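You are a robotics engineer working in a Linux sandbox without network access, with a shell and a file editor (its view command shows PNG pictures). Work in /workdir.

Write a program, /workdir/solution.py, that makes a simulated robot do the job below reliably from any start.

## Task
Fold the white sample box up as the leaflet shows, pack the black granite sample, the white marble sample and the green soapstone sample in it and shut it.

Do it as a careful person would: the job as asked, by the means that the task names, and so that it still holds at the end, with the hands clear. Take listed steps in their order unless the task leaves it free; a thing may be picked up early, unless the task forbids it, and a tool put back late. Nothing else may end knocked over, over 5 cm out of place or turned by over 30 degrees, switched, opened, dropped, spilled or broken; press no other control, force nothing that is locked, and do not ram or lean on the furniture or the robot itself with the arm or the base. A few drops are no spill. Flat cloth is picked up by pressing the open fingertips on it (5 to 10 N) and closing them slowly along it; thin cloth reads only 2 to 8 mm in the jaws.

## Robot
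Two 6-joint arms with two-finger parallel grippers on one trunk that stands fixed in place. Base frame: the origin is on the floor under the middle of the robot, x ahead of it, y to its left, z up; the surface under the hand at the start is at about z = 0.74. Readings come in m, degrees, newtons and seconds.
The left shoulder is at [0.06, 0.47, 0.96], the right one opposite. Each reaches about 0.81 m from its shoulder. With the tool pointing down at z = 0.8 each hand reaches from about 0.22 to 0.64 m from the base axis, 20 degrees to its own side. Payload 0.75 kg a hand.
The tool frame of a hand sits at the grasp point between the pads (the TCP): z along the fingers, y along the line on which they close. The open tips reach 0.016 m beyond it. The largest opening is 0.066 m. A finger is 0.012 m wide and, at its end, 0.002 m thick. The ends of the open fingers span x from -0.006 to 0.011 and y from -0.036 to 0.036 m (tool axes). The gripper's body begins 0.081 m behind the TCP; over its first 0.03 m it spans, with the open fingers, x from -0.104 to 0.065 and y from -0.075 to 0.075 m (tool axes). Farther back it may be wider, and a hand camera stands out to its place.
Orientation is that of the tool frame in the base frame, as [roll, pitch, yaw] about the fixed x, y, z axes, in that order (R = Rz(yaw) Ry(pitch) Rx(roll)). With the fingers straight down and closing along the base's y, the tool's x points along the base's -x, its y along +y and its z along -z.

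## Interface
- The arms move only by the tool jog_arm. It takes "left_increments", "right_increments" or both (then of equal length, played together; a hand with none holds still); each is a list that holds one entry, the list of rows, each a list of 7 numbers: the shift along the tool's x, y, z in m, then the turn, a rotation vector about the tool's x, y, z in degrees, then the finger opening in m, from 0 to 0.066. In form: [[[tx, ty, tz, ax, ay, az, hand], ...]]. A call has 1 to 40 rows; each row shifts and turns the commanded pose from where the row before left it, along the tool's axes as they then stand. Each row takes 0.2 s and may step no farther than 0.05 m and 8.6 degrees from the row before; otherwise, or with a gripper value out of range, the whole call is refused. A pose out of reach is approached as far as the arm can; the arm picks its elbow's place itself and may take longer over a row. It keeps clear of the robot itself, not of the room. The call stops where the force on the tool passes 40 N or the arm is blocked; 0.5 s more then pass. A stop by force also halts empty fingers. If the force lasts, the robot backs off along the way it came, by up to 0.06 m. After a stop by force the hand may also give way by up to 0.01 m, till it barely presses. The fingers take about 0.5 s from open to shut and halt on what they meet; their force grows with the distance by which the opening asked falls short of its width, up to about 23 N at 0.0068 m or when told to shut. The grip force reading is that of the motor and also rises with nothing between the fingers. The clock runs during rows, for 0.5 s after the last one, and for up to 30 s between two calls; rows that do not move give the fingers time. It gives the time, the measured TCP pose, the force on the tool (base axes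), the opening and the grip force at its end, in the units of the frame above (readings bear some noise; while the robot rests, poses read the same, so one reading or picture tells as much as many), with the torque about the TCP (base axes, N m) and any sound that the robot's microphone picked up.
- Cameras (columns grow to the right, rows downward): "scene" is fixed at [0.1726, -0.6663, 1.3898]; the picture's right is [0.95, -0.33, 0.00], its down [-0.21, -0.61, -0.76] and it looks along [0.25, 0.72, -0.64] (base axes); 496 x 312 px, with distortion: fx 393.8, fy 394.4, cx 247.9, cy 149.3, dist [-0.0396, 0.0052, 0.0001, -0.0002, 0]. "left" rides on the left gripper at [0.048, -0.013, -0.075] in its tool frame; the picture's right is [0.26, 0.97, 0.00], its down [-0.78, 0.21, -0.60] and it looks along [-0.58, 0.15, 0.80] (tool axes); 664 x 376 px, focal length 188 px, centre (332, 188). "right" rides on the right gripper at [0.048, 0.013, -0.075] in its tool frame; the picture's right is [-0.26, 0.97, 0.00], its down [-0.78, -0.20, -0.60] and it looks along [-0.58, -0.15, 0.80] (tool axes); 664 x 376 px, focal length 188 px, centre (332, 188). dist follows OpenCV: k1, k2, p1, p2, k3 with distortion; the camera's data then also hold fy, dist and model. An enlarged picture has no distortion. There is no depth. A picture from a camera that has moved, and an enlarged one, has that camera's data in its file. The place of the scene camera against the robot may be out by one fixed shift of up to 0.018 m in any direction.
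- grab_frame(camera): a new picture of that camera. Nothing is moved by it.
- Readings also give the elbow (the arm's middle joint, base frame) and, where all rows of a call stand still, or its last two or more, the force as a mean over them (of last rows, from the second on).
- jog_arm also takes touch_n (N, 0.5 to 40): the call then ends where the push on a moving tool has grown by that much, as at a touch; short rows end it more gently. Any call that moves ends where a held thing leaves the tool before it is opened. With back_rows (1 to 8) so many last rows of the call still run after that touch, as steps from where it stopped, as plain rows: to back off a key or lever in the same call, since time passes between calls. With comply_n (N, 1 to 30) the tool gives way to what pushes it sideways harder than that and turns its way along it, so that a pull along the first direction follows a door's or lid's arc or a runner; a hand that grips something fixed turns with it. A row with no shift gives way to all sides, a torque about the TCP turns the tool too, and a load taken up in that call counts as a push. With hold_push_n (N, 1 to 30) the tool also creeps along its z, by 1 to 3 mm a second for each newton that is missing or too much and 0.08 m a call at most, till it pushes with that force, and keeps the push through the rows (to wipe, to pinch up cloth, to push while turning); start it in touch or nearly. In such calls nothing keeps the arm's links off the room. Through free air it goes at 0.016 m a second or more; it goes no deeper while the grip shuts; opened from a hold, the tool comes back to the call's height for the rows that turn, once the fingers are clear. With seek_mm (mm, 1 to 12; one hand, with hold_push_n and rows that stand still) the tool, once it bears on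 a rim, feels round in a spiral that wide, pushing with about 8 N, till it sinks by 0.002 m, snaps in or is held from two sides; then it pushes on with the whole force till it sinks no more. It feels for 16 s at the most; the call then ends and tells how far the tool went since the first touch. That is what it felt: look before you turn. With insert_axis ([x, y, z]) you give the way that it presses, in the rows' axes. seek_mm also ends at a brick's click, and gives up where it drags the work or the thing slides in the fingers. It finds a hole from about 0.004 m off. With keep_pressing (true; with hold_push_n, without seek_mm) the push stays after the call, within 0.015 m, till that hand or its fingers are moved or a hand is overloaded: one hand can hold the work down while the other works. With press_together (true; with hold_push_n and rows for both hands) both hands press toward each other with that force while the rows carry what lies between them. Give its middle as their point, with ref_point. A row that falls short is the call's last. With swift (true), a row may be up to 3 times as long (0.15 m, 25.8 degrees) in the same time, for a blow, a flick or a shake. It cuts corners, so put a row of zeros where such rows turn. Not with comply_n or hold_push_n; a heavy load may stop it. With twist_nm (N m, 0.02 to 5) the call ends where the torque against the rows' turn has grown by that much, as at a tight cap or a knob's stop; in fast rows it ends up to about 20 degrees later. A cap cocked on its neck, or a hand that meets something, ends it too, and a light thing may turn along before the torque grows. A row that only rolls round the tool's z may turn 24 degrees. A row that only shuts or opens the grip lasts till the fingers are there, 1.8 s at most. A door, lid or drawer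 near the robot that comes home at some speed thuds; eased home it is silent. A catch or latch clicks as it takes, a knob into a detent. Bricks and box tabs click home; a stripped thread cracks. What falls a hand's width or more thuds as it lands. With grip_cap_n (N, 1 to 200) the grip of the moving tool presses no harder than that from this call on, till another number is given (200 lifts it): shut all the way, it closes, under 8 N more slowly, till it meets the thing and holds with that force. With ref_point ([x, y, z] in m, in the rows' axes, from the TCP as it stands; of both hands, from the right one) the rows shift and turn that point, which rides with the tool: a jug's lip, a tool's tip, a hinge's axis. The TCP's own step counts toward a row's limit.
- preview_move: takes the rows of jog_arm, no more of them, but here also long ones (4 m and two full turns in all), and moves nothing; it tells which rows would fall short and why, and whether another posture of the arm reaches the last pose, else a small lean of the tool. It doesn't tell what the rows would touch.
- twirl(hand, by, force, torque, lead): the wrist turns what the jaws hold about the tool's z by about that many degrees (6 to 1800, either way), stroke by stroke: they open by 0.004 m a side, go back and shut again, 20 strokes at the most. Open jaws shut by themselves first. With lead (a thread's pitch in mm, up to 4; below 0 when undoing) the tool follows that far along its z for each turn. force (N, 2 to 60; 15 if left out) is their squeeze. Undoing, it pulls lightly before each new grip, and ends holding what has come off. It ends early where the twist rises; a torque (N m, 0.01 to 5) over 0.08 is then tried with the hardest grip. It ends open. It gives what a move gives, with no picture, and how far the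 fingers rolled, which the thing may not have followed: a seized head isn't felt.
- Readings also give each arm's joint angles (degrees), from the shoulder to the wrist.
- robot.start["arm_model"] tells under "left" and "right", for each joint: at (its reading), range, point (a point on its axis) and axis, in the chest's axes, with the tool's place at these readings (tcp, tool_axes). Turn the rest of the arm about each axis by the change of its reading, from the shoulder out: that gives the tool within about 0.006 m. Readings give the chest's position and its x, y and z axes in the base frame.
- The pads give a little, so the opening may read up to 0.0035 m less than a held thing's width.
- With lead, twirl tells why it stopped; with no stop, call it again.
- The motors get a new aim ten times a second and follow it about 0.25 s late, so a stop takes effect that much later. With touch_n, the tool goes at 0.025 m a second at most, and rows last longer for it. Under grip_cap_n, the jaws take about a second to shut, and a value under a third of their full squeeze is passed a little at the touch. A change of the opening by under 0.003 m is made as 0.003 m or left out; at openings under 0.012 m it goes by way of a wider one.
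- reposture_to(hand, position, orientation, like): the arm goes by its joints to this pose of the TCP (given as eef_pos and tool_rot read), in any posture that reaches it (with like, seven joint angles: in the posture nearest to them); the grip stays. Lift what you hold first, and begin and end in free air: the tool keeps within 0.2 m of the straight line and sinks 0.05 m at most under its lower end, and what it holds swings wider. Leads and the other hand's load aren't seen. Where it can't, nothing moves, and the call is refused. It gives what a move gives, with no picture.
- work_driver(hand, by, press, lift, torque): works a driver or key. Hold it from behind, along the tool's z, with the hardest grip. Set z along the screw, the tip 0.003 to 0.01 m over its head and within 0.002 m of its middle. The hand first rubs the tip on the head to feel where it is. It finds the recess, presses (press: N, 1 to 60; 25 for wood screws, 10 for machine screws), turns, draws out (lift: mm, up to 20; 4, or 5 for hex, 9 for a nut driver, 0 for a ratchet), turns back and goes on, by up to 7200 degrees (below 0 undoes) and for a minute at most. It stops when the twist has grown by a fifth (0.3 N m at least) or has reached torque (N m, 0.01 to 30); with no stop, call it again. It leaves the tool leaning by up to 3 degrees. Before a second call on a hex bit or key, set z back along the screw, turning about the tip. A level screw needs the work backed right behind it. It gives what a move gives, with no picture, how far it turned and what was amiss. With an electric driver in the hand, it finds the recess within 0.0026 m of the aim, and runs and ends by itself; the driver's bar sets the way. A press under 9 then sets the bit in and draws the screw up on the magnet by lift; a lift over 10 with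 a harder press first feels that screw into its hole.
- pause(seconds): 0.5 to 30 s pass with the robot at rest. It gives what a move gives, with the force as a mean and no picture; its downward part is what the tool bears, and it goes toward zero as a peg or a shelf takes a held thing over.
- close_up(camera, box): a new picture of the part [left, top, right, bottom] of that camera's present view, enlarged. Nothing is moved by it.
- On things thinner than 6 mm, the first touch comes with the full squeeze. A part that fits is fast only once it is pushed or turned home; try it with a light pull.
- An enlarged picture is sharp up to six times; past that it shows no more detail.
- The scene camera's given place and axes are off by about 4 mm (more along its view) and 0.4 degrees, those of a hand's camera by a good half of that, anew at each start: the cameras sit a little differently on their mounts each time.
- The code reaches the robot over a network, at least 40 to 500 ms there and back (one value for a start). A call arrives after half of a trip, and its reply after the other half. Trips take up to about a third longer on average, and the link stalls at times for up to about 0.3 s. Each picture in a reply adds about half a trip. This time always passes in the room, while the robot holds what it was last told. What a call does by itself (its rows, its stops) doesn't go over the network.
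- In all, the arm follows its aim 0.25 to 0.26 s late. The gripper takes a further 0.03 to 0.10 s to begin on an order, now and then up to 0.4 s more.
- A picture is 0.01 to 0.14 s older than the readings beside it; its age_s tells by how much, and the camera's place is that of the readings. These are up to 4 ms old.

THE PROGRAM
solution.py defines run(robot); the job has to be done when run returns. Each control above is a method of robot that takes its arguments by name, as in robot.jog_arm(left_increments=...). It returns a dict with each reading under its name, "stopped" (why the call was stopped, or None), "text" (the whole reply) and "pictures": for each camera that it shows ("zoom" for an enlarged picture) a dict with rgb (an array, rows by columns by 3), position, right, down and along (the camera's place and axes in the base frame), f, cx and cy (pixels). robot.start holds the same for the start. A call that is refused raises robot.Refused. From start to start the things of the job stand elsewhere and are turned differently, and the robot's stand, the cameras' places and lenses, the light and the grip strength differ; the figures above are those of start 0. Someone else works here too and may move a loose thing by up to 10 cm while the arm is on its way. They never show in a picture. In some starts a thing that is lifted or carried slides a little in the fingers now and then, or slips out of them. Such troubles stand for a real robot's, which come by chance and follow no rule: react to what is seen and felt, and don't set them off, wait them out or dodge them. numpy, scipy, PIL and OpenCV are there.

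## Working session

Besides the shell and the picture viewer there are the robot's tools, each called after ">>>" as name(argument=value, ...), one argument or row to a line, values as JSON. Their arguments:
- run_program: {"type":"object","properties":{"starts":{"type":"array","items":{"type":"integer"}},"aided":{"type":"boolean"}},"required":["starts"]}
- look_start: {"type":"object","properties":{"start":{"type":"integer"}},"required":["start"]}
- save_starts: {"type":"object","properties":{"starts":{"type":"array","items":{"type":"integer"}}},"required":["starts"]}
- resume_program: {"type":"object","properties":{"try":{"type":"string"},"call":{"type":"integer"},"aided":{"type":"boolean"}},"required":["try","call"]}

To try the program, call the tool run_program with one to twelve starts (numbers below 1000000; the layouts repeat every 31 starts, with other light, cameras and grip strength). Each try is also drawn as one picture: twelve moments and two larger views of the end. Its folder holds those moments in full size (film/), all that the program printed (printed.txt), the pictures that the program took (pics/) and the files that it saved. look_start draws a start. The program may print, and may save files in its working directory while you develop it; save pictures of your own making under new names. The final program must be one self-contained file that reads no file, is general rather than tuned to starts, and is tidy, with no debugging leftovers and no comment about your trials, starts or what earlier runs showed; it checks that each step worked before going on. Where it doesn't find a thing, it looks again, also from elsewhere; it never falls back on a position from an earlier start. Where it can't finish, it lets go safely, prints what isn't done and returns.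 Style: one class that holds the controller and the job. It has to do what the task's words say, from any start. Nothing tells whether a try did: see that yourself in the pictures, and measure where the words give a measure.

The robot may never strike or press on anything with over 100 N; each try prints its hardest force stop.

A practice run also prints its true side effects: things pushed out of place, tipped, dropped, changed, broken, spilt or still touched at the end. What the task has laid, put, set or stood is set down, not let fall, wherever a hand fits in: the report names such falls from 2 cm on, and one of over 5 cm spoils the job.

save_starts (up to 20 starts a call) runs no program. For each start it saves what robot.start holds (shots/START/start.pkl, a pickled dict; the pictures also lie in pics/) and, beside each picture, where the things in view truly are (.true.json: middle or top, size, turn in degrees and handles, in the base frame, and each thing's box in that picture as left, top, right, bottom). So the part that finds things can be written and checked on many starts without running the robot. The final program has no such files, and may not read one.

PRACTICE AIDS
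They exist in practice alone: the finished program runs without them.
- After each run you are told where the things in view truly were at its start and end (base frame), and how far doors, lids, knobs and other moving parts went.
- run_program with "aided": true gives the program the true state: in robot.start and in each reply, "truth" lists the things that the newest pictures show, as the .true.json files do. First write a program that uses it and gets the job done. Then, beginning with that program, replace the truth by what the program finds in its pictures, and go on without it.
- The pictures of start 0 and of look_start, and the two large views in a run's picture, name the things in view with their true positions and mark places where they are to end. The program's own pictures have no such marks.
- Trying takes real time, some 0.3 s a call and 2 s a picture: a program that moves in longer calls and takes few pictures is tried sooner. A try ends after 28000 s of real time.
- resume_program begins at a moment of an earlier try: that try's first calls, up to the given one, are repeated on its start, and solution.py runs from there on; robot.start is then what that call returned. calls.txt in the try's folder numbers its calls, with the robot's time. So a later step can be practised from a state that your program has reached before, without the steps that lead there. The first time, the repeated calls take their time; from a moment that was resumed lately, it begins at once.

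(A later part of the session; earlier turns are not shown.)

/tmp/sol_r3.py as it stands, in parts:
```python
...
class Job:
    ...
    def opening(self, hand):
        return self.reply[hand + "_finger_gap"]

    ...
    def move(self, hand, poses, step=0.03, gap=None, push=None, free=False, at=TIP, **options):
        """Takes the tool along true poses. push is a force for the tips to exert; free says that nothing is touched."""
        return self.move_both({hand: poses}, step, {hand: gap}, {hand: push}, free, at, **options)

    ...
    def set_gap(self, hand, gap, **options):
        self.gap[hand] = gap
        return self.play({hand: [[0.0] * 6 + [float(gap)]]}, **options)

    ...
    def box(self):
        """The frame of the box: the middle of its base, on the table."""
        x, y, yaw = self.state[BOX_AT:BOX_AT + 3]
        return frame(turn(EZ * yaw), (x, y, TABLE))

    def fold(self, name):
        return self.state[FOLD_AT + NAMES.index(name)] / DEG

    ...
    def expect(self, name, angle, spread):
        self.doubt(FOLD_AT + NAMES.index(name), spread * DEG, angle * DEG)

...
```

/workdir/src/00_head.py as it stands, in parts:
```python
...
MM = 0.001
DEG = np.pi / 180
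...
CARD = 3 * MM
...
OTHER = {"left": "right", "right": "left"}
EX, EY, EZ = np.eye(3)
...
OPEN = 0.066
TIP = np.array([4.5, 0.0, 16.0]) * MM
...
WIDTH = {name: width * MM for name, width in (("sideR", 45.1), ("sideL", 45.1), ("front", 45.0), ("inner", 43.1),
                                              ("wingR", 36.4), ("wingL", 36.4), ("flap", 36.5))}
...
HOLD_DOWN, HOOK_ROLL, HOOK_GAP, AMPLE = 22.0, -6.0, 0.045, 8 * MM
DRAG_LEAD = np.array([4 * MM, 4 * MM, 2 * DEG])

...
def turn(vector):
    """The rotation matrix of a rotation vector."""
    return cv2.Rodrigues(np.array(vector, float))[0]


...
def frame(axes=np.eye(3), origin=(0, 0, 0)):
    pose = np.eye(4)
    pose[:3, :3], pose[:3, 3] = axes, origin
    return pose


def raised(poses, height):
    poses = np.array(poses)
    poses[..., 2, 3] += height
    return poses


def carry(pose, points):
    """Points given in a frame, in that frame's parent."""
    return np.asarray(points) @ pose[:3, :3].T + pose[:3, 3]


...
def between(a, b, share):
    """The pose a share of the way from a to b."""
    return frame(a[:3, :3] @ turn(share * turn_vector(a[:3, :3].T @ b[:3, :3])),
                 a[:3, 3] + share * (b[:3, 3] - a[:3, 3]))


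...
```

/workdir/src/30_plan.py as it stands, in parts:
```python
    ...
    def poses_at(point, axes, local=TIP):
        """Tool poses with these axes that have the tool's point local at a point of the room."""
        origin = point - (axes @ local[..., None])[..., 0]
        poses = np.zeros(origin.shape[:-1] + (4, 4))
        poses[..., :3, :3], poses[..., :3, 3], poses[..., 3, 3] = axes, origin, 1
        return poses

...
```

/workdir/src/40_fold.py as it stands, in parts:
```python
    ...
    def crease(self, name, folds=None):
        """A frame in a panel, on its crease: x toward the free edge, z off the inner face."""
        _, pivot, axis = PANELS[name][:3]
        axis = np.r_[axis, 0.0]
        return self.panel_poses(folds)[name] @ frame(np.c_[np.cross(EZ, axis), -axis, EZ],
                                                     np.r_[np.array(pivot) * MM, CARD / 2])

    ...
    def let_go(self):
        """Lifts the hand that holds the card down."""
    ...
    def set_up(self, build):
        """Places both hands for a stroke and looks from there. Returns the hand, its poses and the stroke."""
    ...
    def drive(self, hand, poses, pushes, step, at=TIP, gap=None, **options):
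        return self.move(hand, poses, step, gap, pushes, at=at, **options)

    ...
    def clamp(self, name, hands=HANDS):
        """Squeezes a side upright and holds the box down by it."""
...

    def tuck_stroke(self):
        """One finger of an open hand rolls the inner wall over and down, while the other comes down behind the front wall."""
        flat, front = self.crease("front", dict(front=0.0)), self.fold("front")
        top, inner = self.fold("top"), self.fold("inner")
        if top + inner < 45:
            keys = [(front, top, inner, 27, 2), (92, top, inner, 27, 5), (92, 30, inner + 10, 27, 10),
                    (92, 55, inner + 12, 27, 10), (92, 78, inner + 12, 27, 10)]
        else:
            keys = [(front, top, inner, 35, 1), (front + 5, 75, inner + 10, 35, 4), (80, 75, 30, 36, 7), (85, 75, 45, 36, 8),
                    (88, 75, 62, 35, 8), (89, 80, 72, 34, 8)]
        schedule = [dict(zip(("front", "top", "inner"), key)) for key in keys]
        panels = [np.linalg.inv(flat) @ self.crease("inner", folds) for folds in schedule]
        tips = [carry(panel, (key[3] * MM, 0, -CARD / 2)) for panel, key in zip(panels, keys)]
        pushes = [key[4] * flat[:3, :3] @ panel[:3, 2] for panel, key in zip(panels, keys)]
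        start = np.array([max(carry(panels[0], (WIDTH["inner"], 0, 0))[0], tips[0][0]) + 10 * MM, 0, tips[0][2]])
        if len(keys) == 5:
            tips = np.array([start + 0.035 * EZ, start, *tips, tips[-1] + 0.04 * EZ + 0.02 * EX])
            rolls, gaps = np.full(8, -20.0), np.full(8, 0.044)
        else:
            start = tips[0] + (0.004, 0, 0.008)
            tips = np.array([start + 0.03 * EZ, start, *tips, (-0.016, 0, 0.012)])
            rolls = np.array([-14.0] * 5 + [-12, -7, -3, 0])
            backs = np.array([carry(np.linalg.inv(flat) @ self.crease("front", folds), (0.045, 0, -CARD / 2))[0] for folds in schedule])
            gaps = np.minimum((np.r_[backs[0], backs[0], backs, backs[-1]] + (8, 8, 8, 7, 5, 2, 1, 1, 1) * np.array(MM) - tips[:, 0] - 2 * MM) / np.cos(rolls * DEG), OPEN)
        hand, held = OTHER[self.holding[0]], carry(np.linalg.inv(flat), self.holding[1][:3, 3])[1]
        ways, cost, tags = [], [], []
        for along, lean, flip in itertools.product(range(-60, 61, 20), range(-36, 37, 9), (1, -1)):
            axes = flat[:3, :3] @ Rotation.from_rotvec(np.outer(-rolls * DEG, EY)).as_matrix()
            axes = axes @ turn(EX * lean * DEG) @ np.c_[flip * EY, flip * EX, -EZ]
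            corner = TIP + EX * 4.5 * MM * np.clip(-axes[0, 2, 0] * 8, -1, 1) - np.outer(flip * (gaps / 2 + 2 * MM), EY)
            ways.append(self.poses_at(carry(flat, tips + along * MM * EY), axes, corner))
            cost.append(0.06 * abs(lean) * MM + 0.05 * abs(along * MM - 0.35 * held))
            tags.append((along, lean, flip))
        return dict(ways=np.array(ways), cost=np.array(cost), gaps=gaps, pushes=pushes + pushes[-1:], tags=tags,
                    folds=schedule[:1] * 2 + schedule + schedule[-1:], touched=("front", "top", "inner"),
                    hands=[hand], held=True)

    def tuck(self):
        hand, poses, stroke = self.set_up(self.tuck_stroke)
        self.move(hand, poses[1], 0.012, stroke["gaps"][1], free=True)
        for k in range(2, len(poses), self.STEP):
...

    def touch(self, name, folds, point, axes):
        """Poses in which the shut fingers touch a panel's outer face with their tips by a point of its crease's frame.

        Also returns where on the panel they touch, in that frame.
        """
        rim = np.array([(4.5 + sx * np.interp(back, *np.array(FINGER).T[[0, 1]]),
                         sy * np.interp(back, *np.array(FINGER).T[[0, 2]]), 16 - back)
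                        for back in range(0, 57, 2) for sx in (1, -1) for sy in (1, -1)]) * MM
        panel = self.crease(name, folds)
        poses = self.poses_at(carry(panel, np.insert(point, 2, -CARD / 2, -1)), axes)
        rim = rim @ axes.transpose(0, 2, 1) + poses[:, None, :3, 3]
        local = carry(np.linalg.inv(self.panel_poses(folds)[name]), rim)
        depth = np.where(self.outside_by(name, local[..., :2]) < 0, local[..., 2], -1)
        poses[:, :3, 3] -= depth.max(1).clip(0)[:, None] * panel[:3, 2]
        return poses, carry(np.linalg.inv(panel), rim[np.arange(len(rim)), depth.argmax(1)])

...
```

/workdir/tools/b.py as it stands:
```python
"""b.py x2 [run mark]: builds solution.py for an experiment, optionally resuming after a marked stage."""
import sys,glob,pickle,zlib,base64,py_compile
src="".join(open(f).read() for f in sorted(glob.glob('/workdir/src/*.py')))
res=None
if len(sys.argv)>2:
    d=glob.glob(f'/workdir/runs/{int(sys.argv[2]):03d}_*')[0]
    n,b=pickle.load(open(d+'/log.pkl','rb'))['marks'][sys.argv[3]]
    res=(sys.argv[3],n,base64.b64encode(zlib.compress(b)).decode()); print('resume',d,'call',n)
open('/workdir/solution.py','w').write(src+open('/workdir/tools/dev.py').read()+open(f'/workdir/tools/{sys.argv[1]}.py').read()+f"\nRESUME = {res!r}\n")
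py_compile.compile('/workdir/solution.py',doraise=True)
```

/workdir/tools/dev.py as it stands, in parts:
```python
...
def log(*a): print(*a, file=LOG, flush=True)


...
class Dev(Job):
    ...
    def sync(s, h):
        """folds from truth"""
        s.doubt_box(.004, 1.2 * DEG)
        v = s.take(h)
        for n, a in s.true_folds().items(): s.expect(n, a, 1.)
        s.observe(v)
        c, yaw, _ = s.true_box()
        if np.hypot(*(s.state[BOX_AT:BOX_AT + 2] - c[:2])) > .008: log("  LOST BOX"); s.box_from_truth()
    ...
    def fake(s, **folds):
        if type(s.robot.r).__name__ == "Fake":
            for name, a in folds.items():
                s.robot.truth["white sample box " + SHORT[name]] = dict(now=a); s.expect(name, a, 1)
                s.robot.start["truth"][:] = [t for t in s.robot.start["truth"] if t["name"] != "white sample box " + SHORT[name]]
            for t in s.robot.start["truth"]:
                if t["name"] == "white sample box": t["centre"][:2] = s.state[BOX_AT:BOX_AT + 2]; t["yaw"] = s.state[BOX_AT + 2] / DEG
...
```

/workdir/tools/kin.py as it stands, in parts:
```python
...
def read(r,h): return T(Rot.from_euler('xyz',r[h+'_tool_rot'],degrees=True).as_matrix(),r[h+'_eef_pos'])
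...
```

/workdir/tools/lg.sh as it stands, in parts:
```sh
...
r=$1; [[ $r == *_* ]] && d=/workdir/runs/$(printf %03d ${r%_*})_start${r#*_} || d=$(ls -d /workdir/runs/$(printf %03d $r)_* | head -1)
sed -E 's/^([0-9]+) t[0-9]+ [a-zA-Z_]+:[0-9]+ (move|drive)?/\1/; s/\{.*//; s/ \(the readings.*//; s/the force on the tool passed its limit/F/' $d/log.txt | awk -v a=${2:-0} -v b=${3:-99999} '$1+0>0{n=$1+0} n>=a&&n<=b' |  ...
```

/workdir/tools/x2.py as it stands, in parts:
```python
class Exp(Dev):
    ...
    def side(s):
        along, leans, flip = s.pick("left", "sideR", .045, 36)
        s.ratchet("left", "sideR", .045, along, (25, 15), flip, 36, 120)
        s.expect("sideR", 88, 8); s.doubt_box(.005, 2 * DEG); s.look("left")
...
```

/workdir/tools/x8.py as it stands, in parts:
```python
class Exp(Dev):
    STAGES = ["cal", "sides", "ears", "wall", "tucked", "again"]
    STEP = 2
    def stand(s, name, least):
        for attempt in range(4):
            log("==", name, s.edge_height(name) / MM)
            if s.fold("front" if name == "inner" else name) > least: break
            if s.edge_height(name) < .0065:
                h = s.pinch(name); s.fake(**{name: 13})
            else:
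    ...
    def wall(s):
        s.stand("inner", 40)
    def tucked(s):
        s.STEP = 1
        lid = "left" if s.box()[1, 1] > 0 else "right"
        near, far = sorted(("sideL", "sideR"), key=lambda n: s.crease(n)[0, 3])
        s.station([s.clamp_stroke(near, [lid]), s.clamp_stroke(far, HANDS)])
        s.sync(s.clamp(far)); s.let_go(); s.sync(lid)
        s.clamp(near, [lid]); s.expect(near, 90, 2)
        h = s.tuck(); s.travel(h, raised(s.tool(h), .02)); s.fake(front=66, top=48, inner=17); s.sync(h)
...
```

```bash
cd /workdir
python3 - <<'E'
p='src/40_fold.py'; s=open(p).read()
a=s.index("    def tuck_stroke(self"); b=s.index("    def touch(self")
s=s[:a]+'''    def tuck_stroke(self):
        """One finger of an open hand rolls the inner wall over and down, while the other comes down behind the front wall."""
        flat, top, inner = self.crease("front", dict(front=0.0)), self.fold("top"), self.fold("inner")
        keys = [(self.fold("front"), top, inner, 27, 2), (90, top, inner, 27, 5),
                (91, max(top, 30), max(inner, 28), 28, 9), (91, max(top, 58), max(inner, 30), 30, 9),
                (90, 82, 38, 33, 8), (89, 96, 52, 38, 6)]
        schedule = [dict(zip(("front", "top", "inner"), key)) for key in keys]
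        panels = [np.linalg.inv(flat) @ self.crease("inner", folds) for folds in schedule]
        tips = [carry(panel, (key[3] * MM, 0, -CARD / 2)) for panel, key in zip(panels, keys)]
        pushes = [key[4] * flat[:3, :3] @ panel[:3, 2] for panel, key in zip(panels, keys)]
        start = np.array([max(carry(panels[0], (WIDTH["inner"], 0, 0))[0], tips[0][0]) + 10 * MM, 0, tips[0][2]])
        tips = np.array([start + 0.035 * EZ, start, *tips, (-33 * MM, 0, 3.5 * MM)])
        rolls = np.array([-20.0] * 6 + [-15, -6, TUCK_ROLL])
        gaps = np.array([44] * 5 + [48, 48, 44, 42]) * MM
        hand, held = OTHER[self.holding[0]], carry(np.linalg.inv(flat), self.holding[1][:3, 3])[1]
        ways, cost, tags = [], [], []
        for along, lean, flip in itertools.product((0, 20, -20), range(-36, 37, 9), (1, -1)):
            axes = flat[:3, :3] @ Rotation.from_rotvec(np.outer(-rolls * DEG, EY)).as_matrix()
            axes = axes @ turn(EX * lean * DEG) @ np.c_[flip * EY, flip * EX, -EZ]
            corner = TIP + EX * 4.5 * MM * np.clip(-axes[0, 2, 0] * 8, -1, 1) - np.outer(flip * (gaps / 2 + 2 * MM), EY)
            ways.append(self.poses_at(carry(flat, tips + along * MM * EY), axes, corner))
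            cost.append(0.1 * abs(lean) * MM + 0.05 * abs(along * MM - 0.35 * held))
            tags.append((along, lean, flip))
        return dict(ways=np.array(ways), cost=np.array(cost), gaps=gaps, pushes=pushes + [-3 * EZ], tags=tags,
                    folds=schedule[:1] * 2 + schedule + schedule[-1:], touched=("front", "top", "inner"),
                    hands=[hand], held=True)

    def tuck(self):
        hand, poses, stroke = self.set_up(self.tuck_stroke)
        self.move(hand, poses[1], 0.012, stroke["gaps"][1], free=True)
        for k in range(2, len(poses), self.STEP):
            self.drive(hand, poses[k:k + self.STEP], stroke["pushes"][k - 2:k - 2 + self.STEP], 0.007, gap=stroke["gaps"][k:k + self.STEP])
        squeeze = poses[-1].copy()
        squeeze[:3, 3] += self.box()[:3, 1] * (-67 * MM - carry(np.linalg.inv(self.box()) @ squeeze, TIP)[1])
        self.drive(hand, [between(poses[-1], squeeze, share) for share in np.linspace(0.2, 1, 5)], None, 0.003,
                   gap=np.linspace(0.034, 0, 5))
        self.set_gap(hand, 0.0)
        return hand, squeeze

'''+s[b:]
open(p,'w').write(s)
p='src/00_head.py'; s=open(p).read()
s=s.replace("DRAG_LEAD =","TUCK_ROLL = 4.0\nDRAG_LEAD =")
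open(p,'w').write(s)
p='tools/x8.py'; s=open(p).read()
a=s.index("    def tucked")
s=s[:a]+'''    def clamped(s):
        s.STEP = 1
        lid = "left" if s.box()[1, 1] > 0 else "right"
        near, far = sorted(("sideL", "sideR"), key=lambda n: s.crease(n)[0, 3])
        s.clamp(far); s.let_go(); s.sync(lid)
        s.clamp(near, [lid]); s.expect(near, 90, 2)
    def tucked(s):
        h, s.sq = s.tuck(); s.h = h
        log("grip", s.reply[h + "_grip_force"])
    def wiggled(s):
        h, sq = s.h, s.sq
        tip, X, Y = carry(sq, TIP), s.box()[:3, 0], s.box()[:3, 1]
        def rolled(a): return frame(np.eye(3), tip) @ frame(turn(X * a * DEG)) @ frame(np.eye(3), -tip) @ sq
        for a in (5, 10, 0, -5, 8, 0):
            if s.opening(h) < .0125: break
            log("roll", a); s.move(h, [rolled(a)] * 2, .002)
        if s.opening(h) > .0125:
            log("push"); s.move(h, [sq] * 2, .002, push=-12 * Y)
            log("lift"); s.move(h, [raised(sq, .004)] * 2, .002, push=-8 * Y)
        s.move(h, sq); s.set_gap(h, .04); s.move(h, raised(sq, .07), .012)
        s.fake(front=90, top=90, inner=90); s.sync(h)
'''
s=s.replace('"wall", "tucked", "again"]','"wall", "clamped", "tucked", "wiggled"]')
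open(p,'w').write(s)
p='tools/b.py'; s=open(p).read()
s=s.replace("d=glob.glob(f'/workdir/runs/{int(sys.argv[2]):03d}_*')[0]","r,_,st=sys.argv[2].partition('_'); d=glob.glob(f'/workdir/runs/{int(r):03d}_start{st or \"*\"}')[0]")
open(p,'w').write(s)
E
python3 tools/b.py x8 36_0 wall && python3 tools/fake.py 0; grep -E "choose|TROUB|==|station|worth" /tmp/log.txt | cut -c1-150
```

```text
resume /workdir/runs/036_start0 call 175
MARK clamped 189
MARK tucked 202
MARK wiggled 207
  choose left (20, -18, -1, 0) room 10.0 False False
  choose right (0, -27, -1, 0) room 14.1 False False
  choose left (0, 18, 1) room 14.3 False False
```

>>> resume_program(
  try="036_start0",
  call=175,
  aided=true,
)

```text
start 0: the program ran to its end; ended at 481 s after 42 calls; force stops 1, the hardest at 43 N; side effects: sample box front is still touched; sample box inner is still touched; sample box right side is still touched; picture: runs/037_start0/film.png
truly, at the start (base frame, m): white sample box middle [0.371, 0.058, 0.741], turned -141.0 degrees; black granite sample middle [0.372, 0.325, 0.749], turned -87.0 degrees; white sample box inside top [0.372, 0.057, 0.743], turned -141.0 degrees; white marble sample middle [0.488, 0.417, 0.749], turned -115.0 degrees; green soapstone sample middle [0.522, -0.314, 0.749], turned -177.0 degrees; white sample box right back ear middle [0.326, -0.099, 0.741], turned to 0.0 degrees (shut 90.0, open 0.0); white sample box back wall middle [0.431, -0.015, 0.741], turned to -0.0 degrees (shut 90.0, open 0.0); white sample box right side middle [0.267, -0.026, 0.741], turned to 0.0 degrees (shut 90.0, open 0.0); white sample box right lid wing middle [0.392, -0.164, 0.741], turned to 0.0 degrees (shut 90.0, open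 0.0); white sample box lid middle [0.487, -0.084, 0.741], turned to -0.0 degrees (shut 90.0, open 0.0); white sample box right front ear middle [0.206, 0.049, 0.741], turned to -0.0 degrees (shut 90.0, open 0.0); white sample box front wall middle [0.312, 0.132, 0.741], turned to -0.0 degrees (shut 90.0, open 0.0); white sample box left front ear middle [0.414, 0.218, 0.741], turned to -0.0 degrees (shut 90.0, open 0.0); white sample box wall top middle [0.295, 0.152, 0.741], turned to -0.0 degrees (shut 90.0, open 0.0); white sample box left back ear middle [0.534, 0.07, 0.741], turned to 0.0 degrees (shut 90.0, open 0.0); white sample box left side middle [0.475, 0.143, 0.741], turned to 0.0 degrees (shut 90.0, open 0.0)
truly, at the end (base frame, m): white sample box middle [0.419, 0.039, 0.765], turned -180.0 degrees; black granite sample middle [0.372, 0.325, 0.749], turned -87.0 degrees; white sample box inside top [0.419, 0.037, 0.767], turned -180.0 degrees; white marble sample middle [0.488, 0.417, 0.749], turned -115.0 degrees; green soapstone sample middle [0.522, -0.314, 0.749], turned -177.0 degrees; white sample box right side middle [0.306, 0.038, 0.764], turned to 92.1 degrees (shut 90.0, open 0.0); white sample box inner wall middle [0.409, 0.099, 0.81], turned to 75.2 degrees (shut 90.0, open 0.0); white sample box wall top middle [0.409, 0.122, 0.811], turned to 40.7 degrees (shut 90.0, open 0.0); white sample box front wall middle [0.414, 0.117, 0.787], turned to 72.7 degrees (shut 90.0, open 0.0); white sample box left front ear middle [0.496, 0.109, 0.807], turned to 87.4 degrees (shut 90.0, open 0.0); white sample box right back ear middle [0.331, -0.034, 0.768], turned to 80.7 degrees (shut 90.0, open 0.0); white sample box left side middle [0.525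, 0.039, 0.811], turned to 86.0 degrees (shut 90.0, open 0.0); white sample box back wall middle [0.419, -0.056, 0.766], turned to 2.4 degrees (shut 90.0, open 0.0); white sample box left back ear middle [0.501, -0.035, 0.807], turned to 75.4 degrees (shut 90.0, open 0.0); white sample box right lid wing middle [0.297, -0.148, 0.746], turned to 3.0 degrees (shut 90.0, open 0.0); white sample box lid middle [0.419, -0.144, 0.771], turned to 1.9 degrees (shut 90.0, open 0.0)
truly, parts that move: white sample box right back ear turns from 90 (shut) to 0 (open) degrees: 0 at the start, -78.7 to 156.9 on the way, 80.7 at the end; white sample box back wall turns from 90 (shut) to 0 (open) degrees: -0 at the start, -0 to 2.4 on the way, 2.4 at the end; white sample box right side turns from 90 (shut) to 0 (open) degrees: 0 at the start, 0 to 161.1 on the way, 92.1 at the end; white sample box right lid wing turns from 90 (shut) to 0 (open) degrees: 0 at the start, 0 to 3 on the way, 3 at the end; white sample box lid turns from 90 (shut) to 0 (open) degrees: -0 at the start, -0.1 to 1.9 on the way, 1.9 at the end; white sample box right front ear turns from 90 (shut) to 0 (open) degrees: -0 at the start, -78.8 to 160.7 on the way, 89.5 at the end; white sample box front wall turns from 90 (shut) to 0 (open) degrees: -0 at the start, -0.1 to 91.5 on the way, 72.7 at the end; white sample box left front ear turns from 90 (shut) to 0 (open) degrees: -0 at the start, -72.6 to 156.1 on the way, 87.4 at the end
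MARK clamped 191
MARK tucked 204
MARK wiggled 217
```

```bash
cd /workdir; sed -E 's/^([0-9]+) t[0-9]+ [a-zA-Z_]+:[0-9]+ (move|drive)?/\1/; s/\{.*//' runs/037_start0/log.txt | awk '$1+0>0{n=$1+0} n>=187' | cut -c1-200
```

```text
187set_up right 
   seen 155 104 [ 416.4   37.2 -179.8] 
188 R tip 110,-4,11 miss -1,-0,3 F 5,8,3 g60.5 
189 R tip 112,-6,10 miss 0,-2,2 F -2,-2,3 g2.2 sideR=89.2 front earR=85.6 
190 R tip 112,-6,10 miss 0,-2,5 F 4,3,23 g2.2 
191_run_code 
  choose left (-20, 0, 1) room 11.8 False False
192travel L tip -18,-164,88 miss 2,0,2 F -1,1,3 g44.3 
193set_up left 
   seen 103 66 [ 416.8   37.1 -180.2] 
194 L tip -21,-164,53 miss -1,0,2 F -1,0,3 g44.3 
195 L tip -22,-148,54 miss -2,-1,3 F 8,-7,4 g44.3 front=47.3 top=5.9 inner=13.3 front earR=86.6 sideL=82.6 
196 L tip -15,-84,71 miss 5,4,-0 F 8,-9,1 g43.9 front=90.6 top=8.1 inner=14.9 front earR=90.0 sideL=79.7 front earL=91.0 
197 L tip -15,-66,56 miss 5,1,-4 F 8,-10,7 g43.9 top=37.2 inner=28.5 front earR=104.2 front earL=96.4 
198 L tip -15,-62,41 miss 5,-3,-3 F 11,-9,12 g47.9 top=61.9 inner=33.1 front earR=102.9 sideL=84.7 front earL=98.1 box 419,37,180 
199 L tip -17,-68,22 miss 3,-7,-3 F 9,-5,8 g48.6 top=96.8 inner=37.8 front earR=89.6 sideL=90.2 front earL=92.1 
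200 L tip -21,-72,14 miss -1,-5,2 F 8,-3,6 g44.3 top=98.0 inner=56.7 front earL=90.2 box 419,38,180 
201 L tip -17,-59,6 miss 3,3,-1 F 9,-7,3 g41.8 front=87.5 top=91.8 inner=44.9 
202 L tip -17,-61,5 miss 3,6,-2 F -9,13,-0 g32.4 front=86.0 top=70.4 inner=73.4 sideL=88.9 front earL=89.3 box 419,39,181 
203set_gap L tip -17,-61,5 miss 3,6,-2 F -6,9,-1 g30.2 top=58.7 inner=87.4 
grip 18.8
204_run_code top=57.1 inner=89.3 
roll 5
205 L tip -17,-62,4 miss 3,5,-2 F -10,13,-3 g27.7 top=44.5 inner=103.9 sideR=90.2 
roll 10
206 L tip -17,-62,4 miss 3,5,-3 F -10,13,-4 g27.0 front=87.2 top=36.2 inner=113.1 box 419,40,181 tilt1 
roll 0
207 L tip -17,-63,7 miss 3,4,0 F 11,-10,1 g28.1 front=88.1 top=52.8 inner=96.3 sideL=86.5 
roll -5
208 L tip -19,-61,8 miss 1,6,2 F 11,-10,1 g28.1 front=90.7 front earR=93.7 front earL=92.2 box 420,38,180 tilt1 
roll 8
209 L tip -19,-62,5 miss 1,5,-1 F -9,11,-7 g23.0 front=89.3 top=41.4 inner=115.5 front earR=89.6 front earL=89.4 box 420,39,181 tilt1 
roll 0
210 L tip -18,-64,7 miss 2,3,0 F 9,-10,3 g24.1 top=47.1 inner=108.6 
push
211 L tip -16,-68,5 miss 4,-1,-1 F 0,15,-6 g24.1 box 419,43,182 
lift
212 L tip -15,-70,6 miss 5,-3,-4 F -8,18,-6 g24.1 top=44.9 inner=111.1 box 419,44,183 
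213 L tip -17,-67,5 miss 3,-0,-2 F 4,-3,3 g23.4 top=44.0 inner=112.6 box 420,42,182 
214set_gap L tip -20,-66,6 miss 0,1,-1 F 2,-1,3 g40.3 front=85.8 top=56.2 inner=83.5 sideL=87.4 box 420,41,182 
215 L tip -9,-67,56 miss 11,0,-21 F 0,5,-17 g43.2 front=72.9 top=40.8 inner=75.2 back=2.3 sideR=92.1 wingR=2.8 sideL=86.0 front earL=87.4 box 419,39,180 tilt12 
216sync left 
   seen 54 15 [ 414.3   37.1 -182.5] 
217_run_code 
```

```bash
cd /workdir && python3 - <<'E'
p='src/40_fold.py'; s=open(p).read()
s=s.replace("(-33 * MM, 0, 3.5 * MM)])","(-25 * MM, 0, 2 * MM)])").replace("pushes=pushes + [-3 * EZ]","pushes=pushes + [4 * flat[:3, 0] - 8 * EZ]").replace("np.array([44] * 5 + [48, 48, 44, 42])","np.array([44] * 5 + [48, 48, 40, 36])")
s=s.replace("""        self.drive(hand, [between(poses[-1], squeeze, share) for share in np.linspace(0.2, 1, 5)], None, 0.003,
                   gap=np.linspace(0.034, 0, 5))
""","""        for share, gap in zip(np.linspace(0.25, 1, 4), (0.028, 0.02, 0.012, 0.004)):
            self.drive(hand, [between(poses[-1], squeeze, share)] * 2, -3 * EZ, 0.003, gap=gap)
""")
open(p,'w').write(s)
p='tools/x8.py'; s=open(p).read()
s=s.replace("""        s.move(h, sq); s.set_gap(h, .04); s.move(h, raised(sq, .07), .012)""","""        log("down"); s.move(h, [sq] * 2, .002, push=-12 * EZ)
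        away = raised(sq, .003); away[:3, 3] += .02 * Y
        s.move(h, [between(sq, away, k) for k in (.1, .5, 1)], .01, gap=[.02, .045, OPEN]); s.move(h, raised(away, .09), .012)""")
open(p,'w').write(s)
E
python3 tools/b.py x8 37 clamped && python3 tools/fake.py 0
cat > tools/raw.sh <<'E'
#!/bin/bash
r=$1; [[ $r == *_* ]] && d=/workdir/runs/$(printf %03d ${r%_*})_start${r#*_} || d=$(ls -d /workdir/runs/$(printf %03d $r)_* | head -1)
sed -E 's/^([0-9]+) t[0-9]+ [a-zA-Z_]+:[0-9]+ (move|drive)?/\1/; s/\{.*//; s/ \(the readings.*//; s/the force on the tool passed its limit/F/; s/ ear/E/g; s/tip //g' $d/log.txt | awk -v a=${2:-0} -v b=${3:-99999} '$1+0>0{n=$1+0} n>=a&&n<=b' | grep -vE "^[0-9]+(set_up|sync|_run_code)( left| right)? *$" | sed 's/  */ /g' | cut -c1-${4:-170}
E
chmod +x tools/raw.sh
```

```text
resume /workdir/runs/037_start0 call 191
MARK tucked 207
MARK wiggled 212
```

>>> resume_program(
  try="037_start0",
  call=191,
  aided=true,
)

```text
start 0: the program ran to its end; ended at 473 s after 21 calls; force stops 0; side effects: sample box right side is still touched; picture: runs/038_start0/film.png
truly, at the start (base frame, m): white sample box middle [0.371, 0.058, 0.741], turned -141.0 degrees; black granite sample middle [0.372, 0.325, 0.749], turned -87.0 degrees; white sample box inside top [0.372, 0.057, 0.743], turned -141.0 degrees; white marble sample middle [0.488, 0.417, 0.749], turned -115.0 degrees; green soapstone sample middle [0.522, -0.314, 0.749], turned -177.0 degrees; white sample box right back ear middle [0.326, -0.099, 0.741], turned to 0.0 degrees (shut 90.0, open 0.0); white sample box back wall middle [0.431, -0.015, 0.741], turned to -0.0 degrees (shut 90.0, open 0.0); white sample box right side middle [0.267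, -0.026, 0.741], turned to 0.0 degrees (shut 90.0, open 0.0); white sample box right lid wing middle [0.392, -0.164, 0.741], turned to 0.0 degrees (shut 90.0, open 0.0); white sample box lid middle [0.487, -0.084, 0.741], turned to -0.0 degrees (shut 90.0, open 0.0); white sample box right front ear middle [0.206, 0.049, 0.741], turned to -0.0 degrees (shut 90.0, open 0.0); white sample box front wall middle [0.312, 0.132, 0.741], turned to -0.0 degrees (shut 90.0, open 0.0); white sample box left front ear middle [0.414, 0.218, 0.741], turned to -0.0 degrees (shut 90.0, open 0.0); white sample box wall top middle [0.295, 0.152, 0.741], turned to -0.0 degrees (shut 90.0, open 0.0); white sample box left back ear middle [0.534, 0.07, 0.741], turned to 0.0 degrees (shut 90.0, open 0.0); white sample box left side middle [0.475, 0.143, 0.741], turned to 0.0 degrees (shut 90.0, open 0.0)
truly, at the end (base frame, m): white sample box middle [0.419, 0.038, 0.742], turned -180.0 degrees; black granite sample middle [0.372, 0.325, 0.749], turned -87.0 degrees; white sample box inside top [0.419, 0.036, 0.743], turned -180.0 degrees; white marble sample middle [0.488, 0.417, 0.749], turned -115.0 degrees; green soapstone sample middle [0.522, -0.314, 0.749], turned -177.0 degrees; white sample box right side middle [0.308, 0.037, 0.764], turned to 89.9 degrees (shut 90.0, open 0.0); white sample box right back ear middle [0.333, -0.035, 0.764], turned to 80.7 degrees (shut 90.0, open 0.0); white sample box wall top middle [0.419, 0.106, 0.787], turned to 77.7 degrees (shut 90.0, open 0.0); white sample box right front ear middle [0.336, 0.106, 0.764], turned to 89.6 degrees (shut 90.0, open 0.0); white sample box inner wall middle [0.419, 0.102, 0.766], turned to 101.2 degrees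 (shut 90.0, open 0.0); white sample box front wall middle [0.419, 0.11, 0.764], turned to 89.5 degrees (shut 90.0, open 0.0); white sample box left side middle [0.531, 0.039, 0.764], turned to 88.6 degrees (shut 90.0, open 0.0); white sample box back wall middle [0.42, -0.057, 0.742], turned to 0.0 degrees (shut 90.0, open 0.0); white sample box left back ear middle [0.507, -0.036, 0.765], turned to 75.4 degrees (shut 90.0, open 0.0); white sample box right lid wing middle [0.297, -0.149, 0.742], turned to 0.1 degrees (shut 90.0, open 0.0); white sample box lid middle [0.421, -0.146, 0.742], turned to -0.0 degrees (shut 90.0, open 0.0)
truly, parts that move: white sample box right back ear turns from 90 (shut) to 0 (open) degrees: 0 at the start, 0 to 80.9 on the way, 80.7 at the end; white sample box back wall turns from 90 (shut) to 0 (open) degrees: -0 at the start, -0 to 0.3 on the way, 0 at the end; white sample box right side turns from 90 (shut) to 0 (open) degrees: 0 at the start, 0 to 90 on the way, 89.9 at the end; white sample box right lid wing turns from 90 (shut) to 0 (open) degrees: 0 at the start, 0 to 0.1 on the way, 0.1 at the end; white sample box lid turns from 90 (shut) to 0 (open) degrees: -0 at the start, -0.1 to -0 on the way, -0 at the end; white sample box right front ear turns from 90 (shut) to 0 (open) degrees: -0 at the start, -0 to 102.9 on the way, 89.6 at the end; white sample box front wall turns from 90 (shut) to 0 (open) degrees: -0 at the start, -0 to 91.2 on the way, 89.5 at the end; white sample box left front ear turns from 90 (shut) to 0 (open) degrees: -0 at the start, -0 to 98.1 on the way, 89.6 at the end
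MARK tucked 207
MARK wiggled 212
```

```bash
cd /workdir; tools/raw.sh 38 198
```

```text
198 L -15,-63,40 miss 5,-3,-3 F 10,-9,11 g47.9 top=62.1 inner=33.5 sideL=84.8 frontEL=98.1 box 419,37,180 
199 L -18,-68,22 miss 2,-7,-4 F 9,-5,8 g48.6 top=97.5 inner=37.1 frontER=89.7 sideL=90.3 frontEL=92.3 
200 L -22,-70,13 miss -2,-5,1 F 8,-3,7 g40.3 inner=57.1 frontEL=90.4 box 419,38,180 
201 L -20,-68,5 miss -0,-2,0 F 7,-4,9 g37.1 front=89.7 inner=58.8 frontEL=89.6 box 419,40,181 
202 L -20,-66,5 miss -0,1,-0 F -3,3,6 g28.1 box 419,41,182 
203 L -20,-66,5 miss 0,0,-0 F -6,6,8 g24.8 front=88.6 top=94.8 inner=64.3 
204 L -20,-67,5 miss -0,-0,-0 F -0,1,6 g23.0 top=89.0 inner=72.7 
205 L -20,-70,5 miss -0,-3,-0 F 3,-3,5 g15.1 top=72.6 inner=99.2 sideL=88.2 
206set_gap L -21,-72,4 miss -1,-5,-1 F -2,2,8 g8.6 front=90.3 top=71.3 inner=108.9 box 419,40,181 
grip 16.3
207_run_code inner=108.1 
down
208 L -21,-72,4 miss -1,-5,-1 F 4,-6,16 g8.6 top=73.0 
209 L -21,-49,8 miss -1,-2,1 F 10,-11,3 g65.9 top=76.1 inner=102.7 box 419,38,180 
210 L -21,-49,94 miss -1,-2,-4 F -0,1,-5 g65.9 top=77.2 inner=101.7 
 seen 89 37 [ 415.8 38.4 -179.6] 
```

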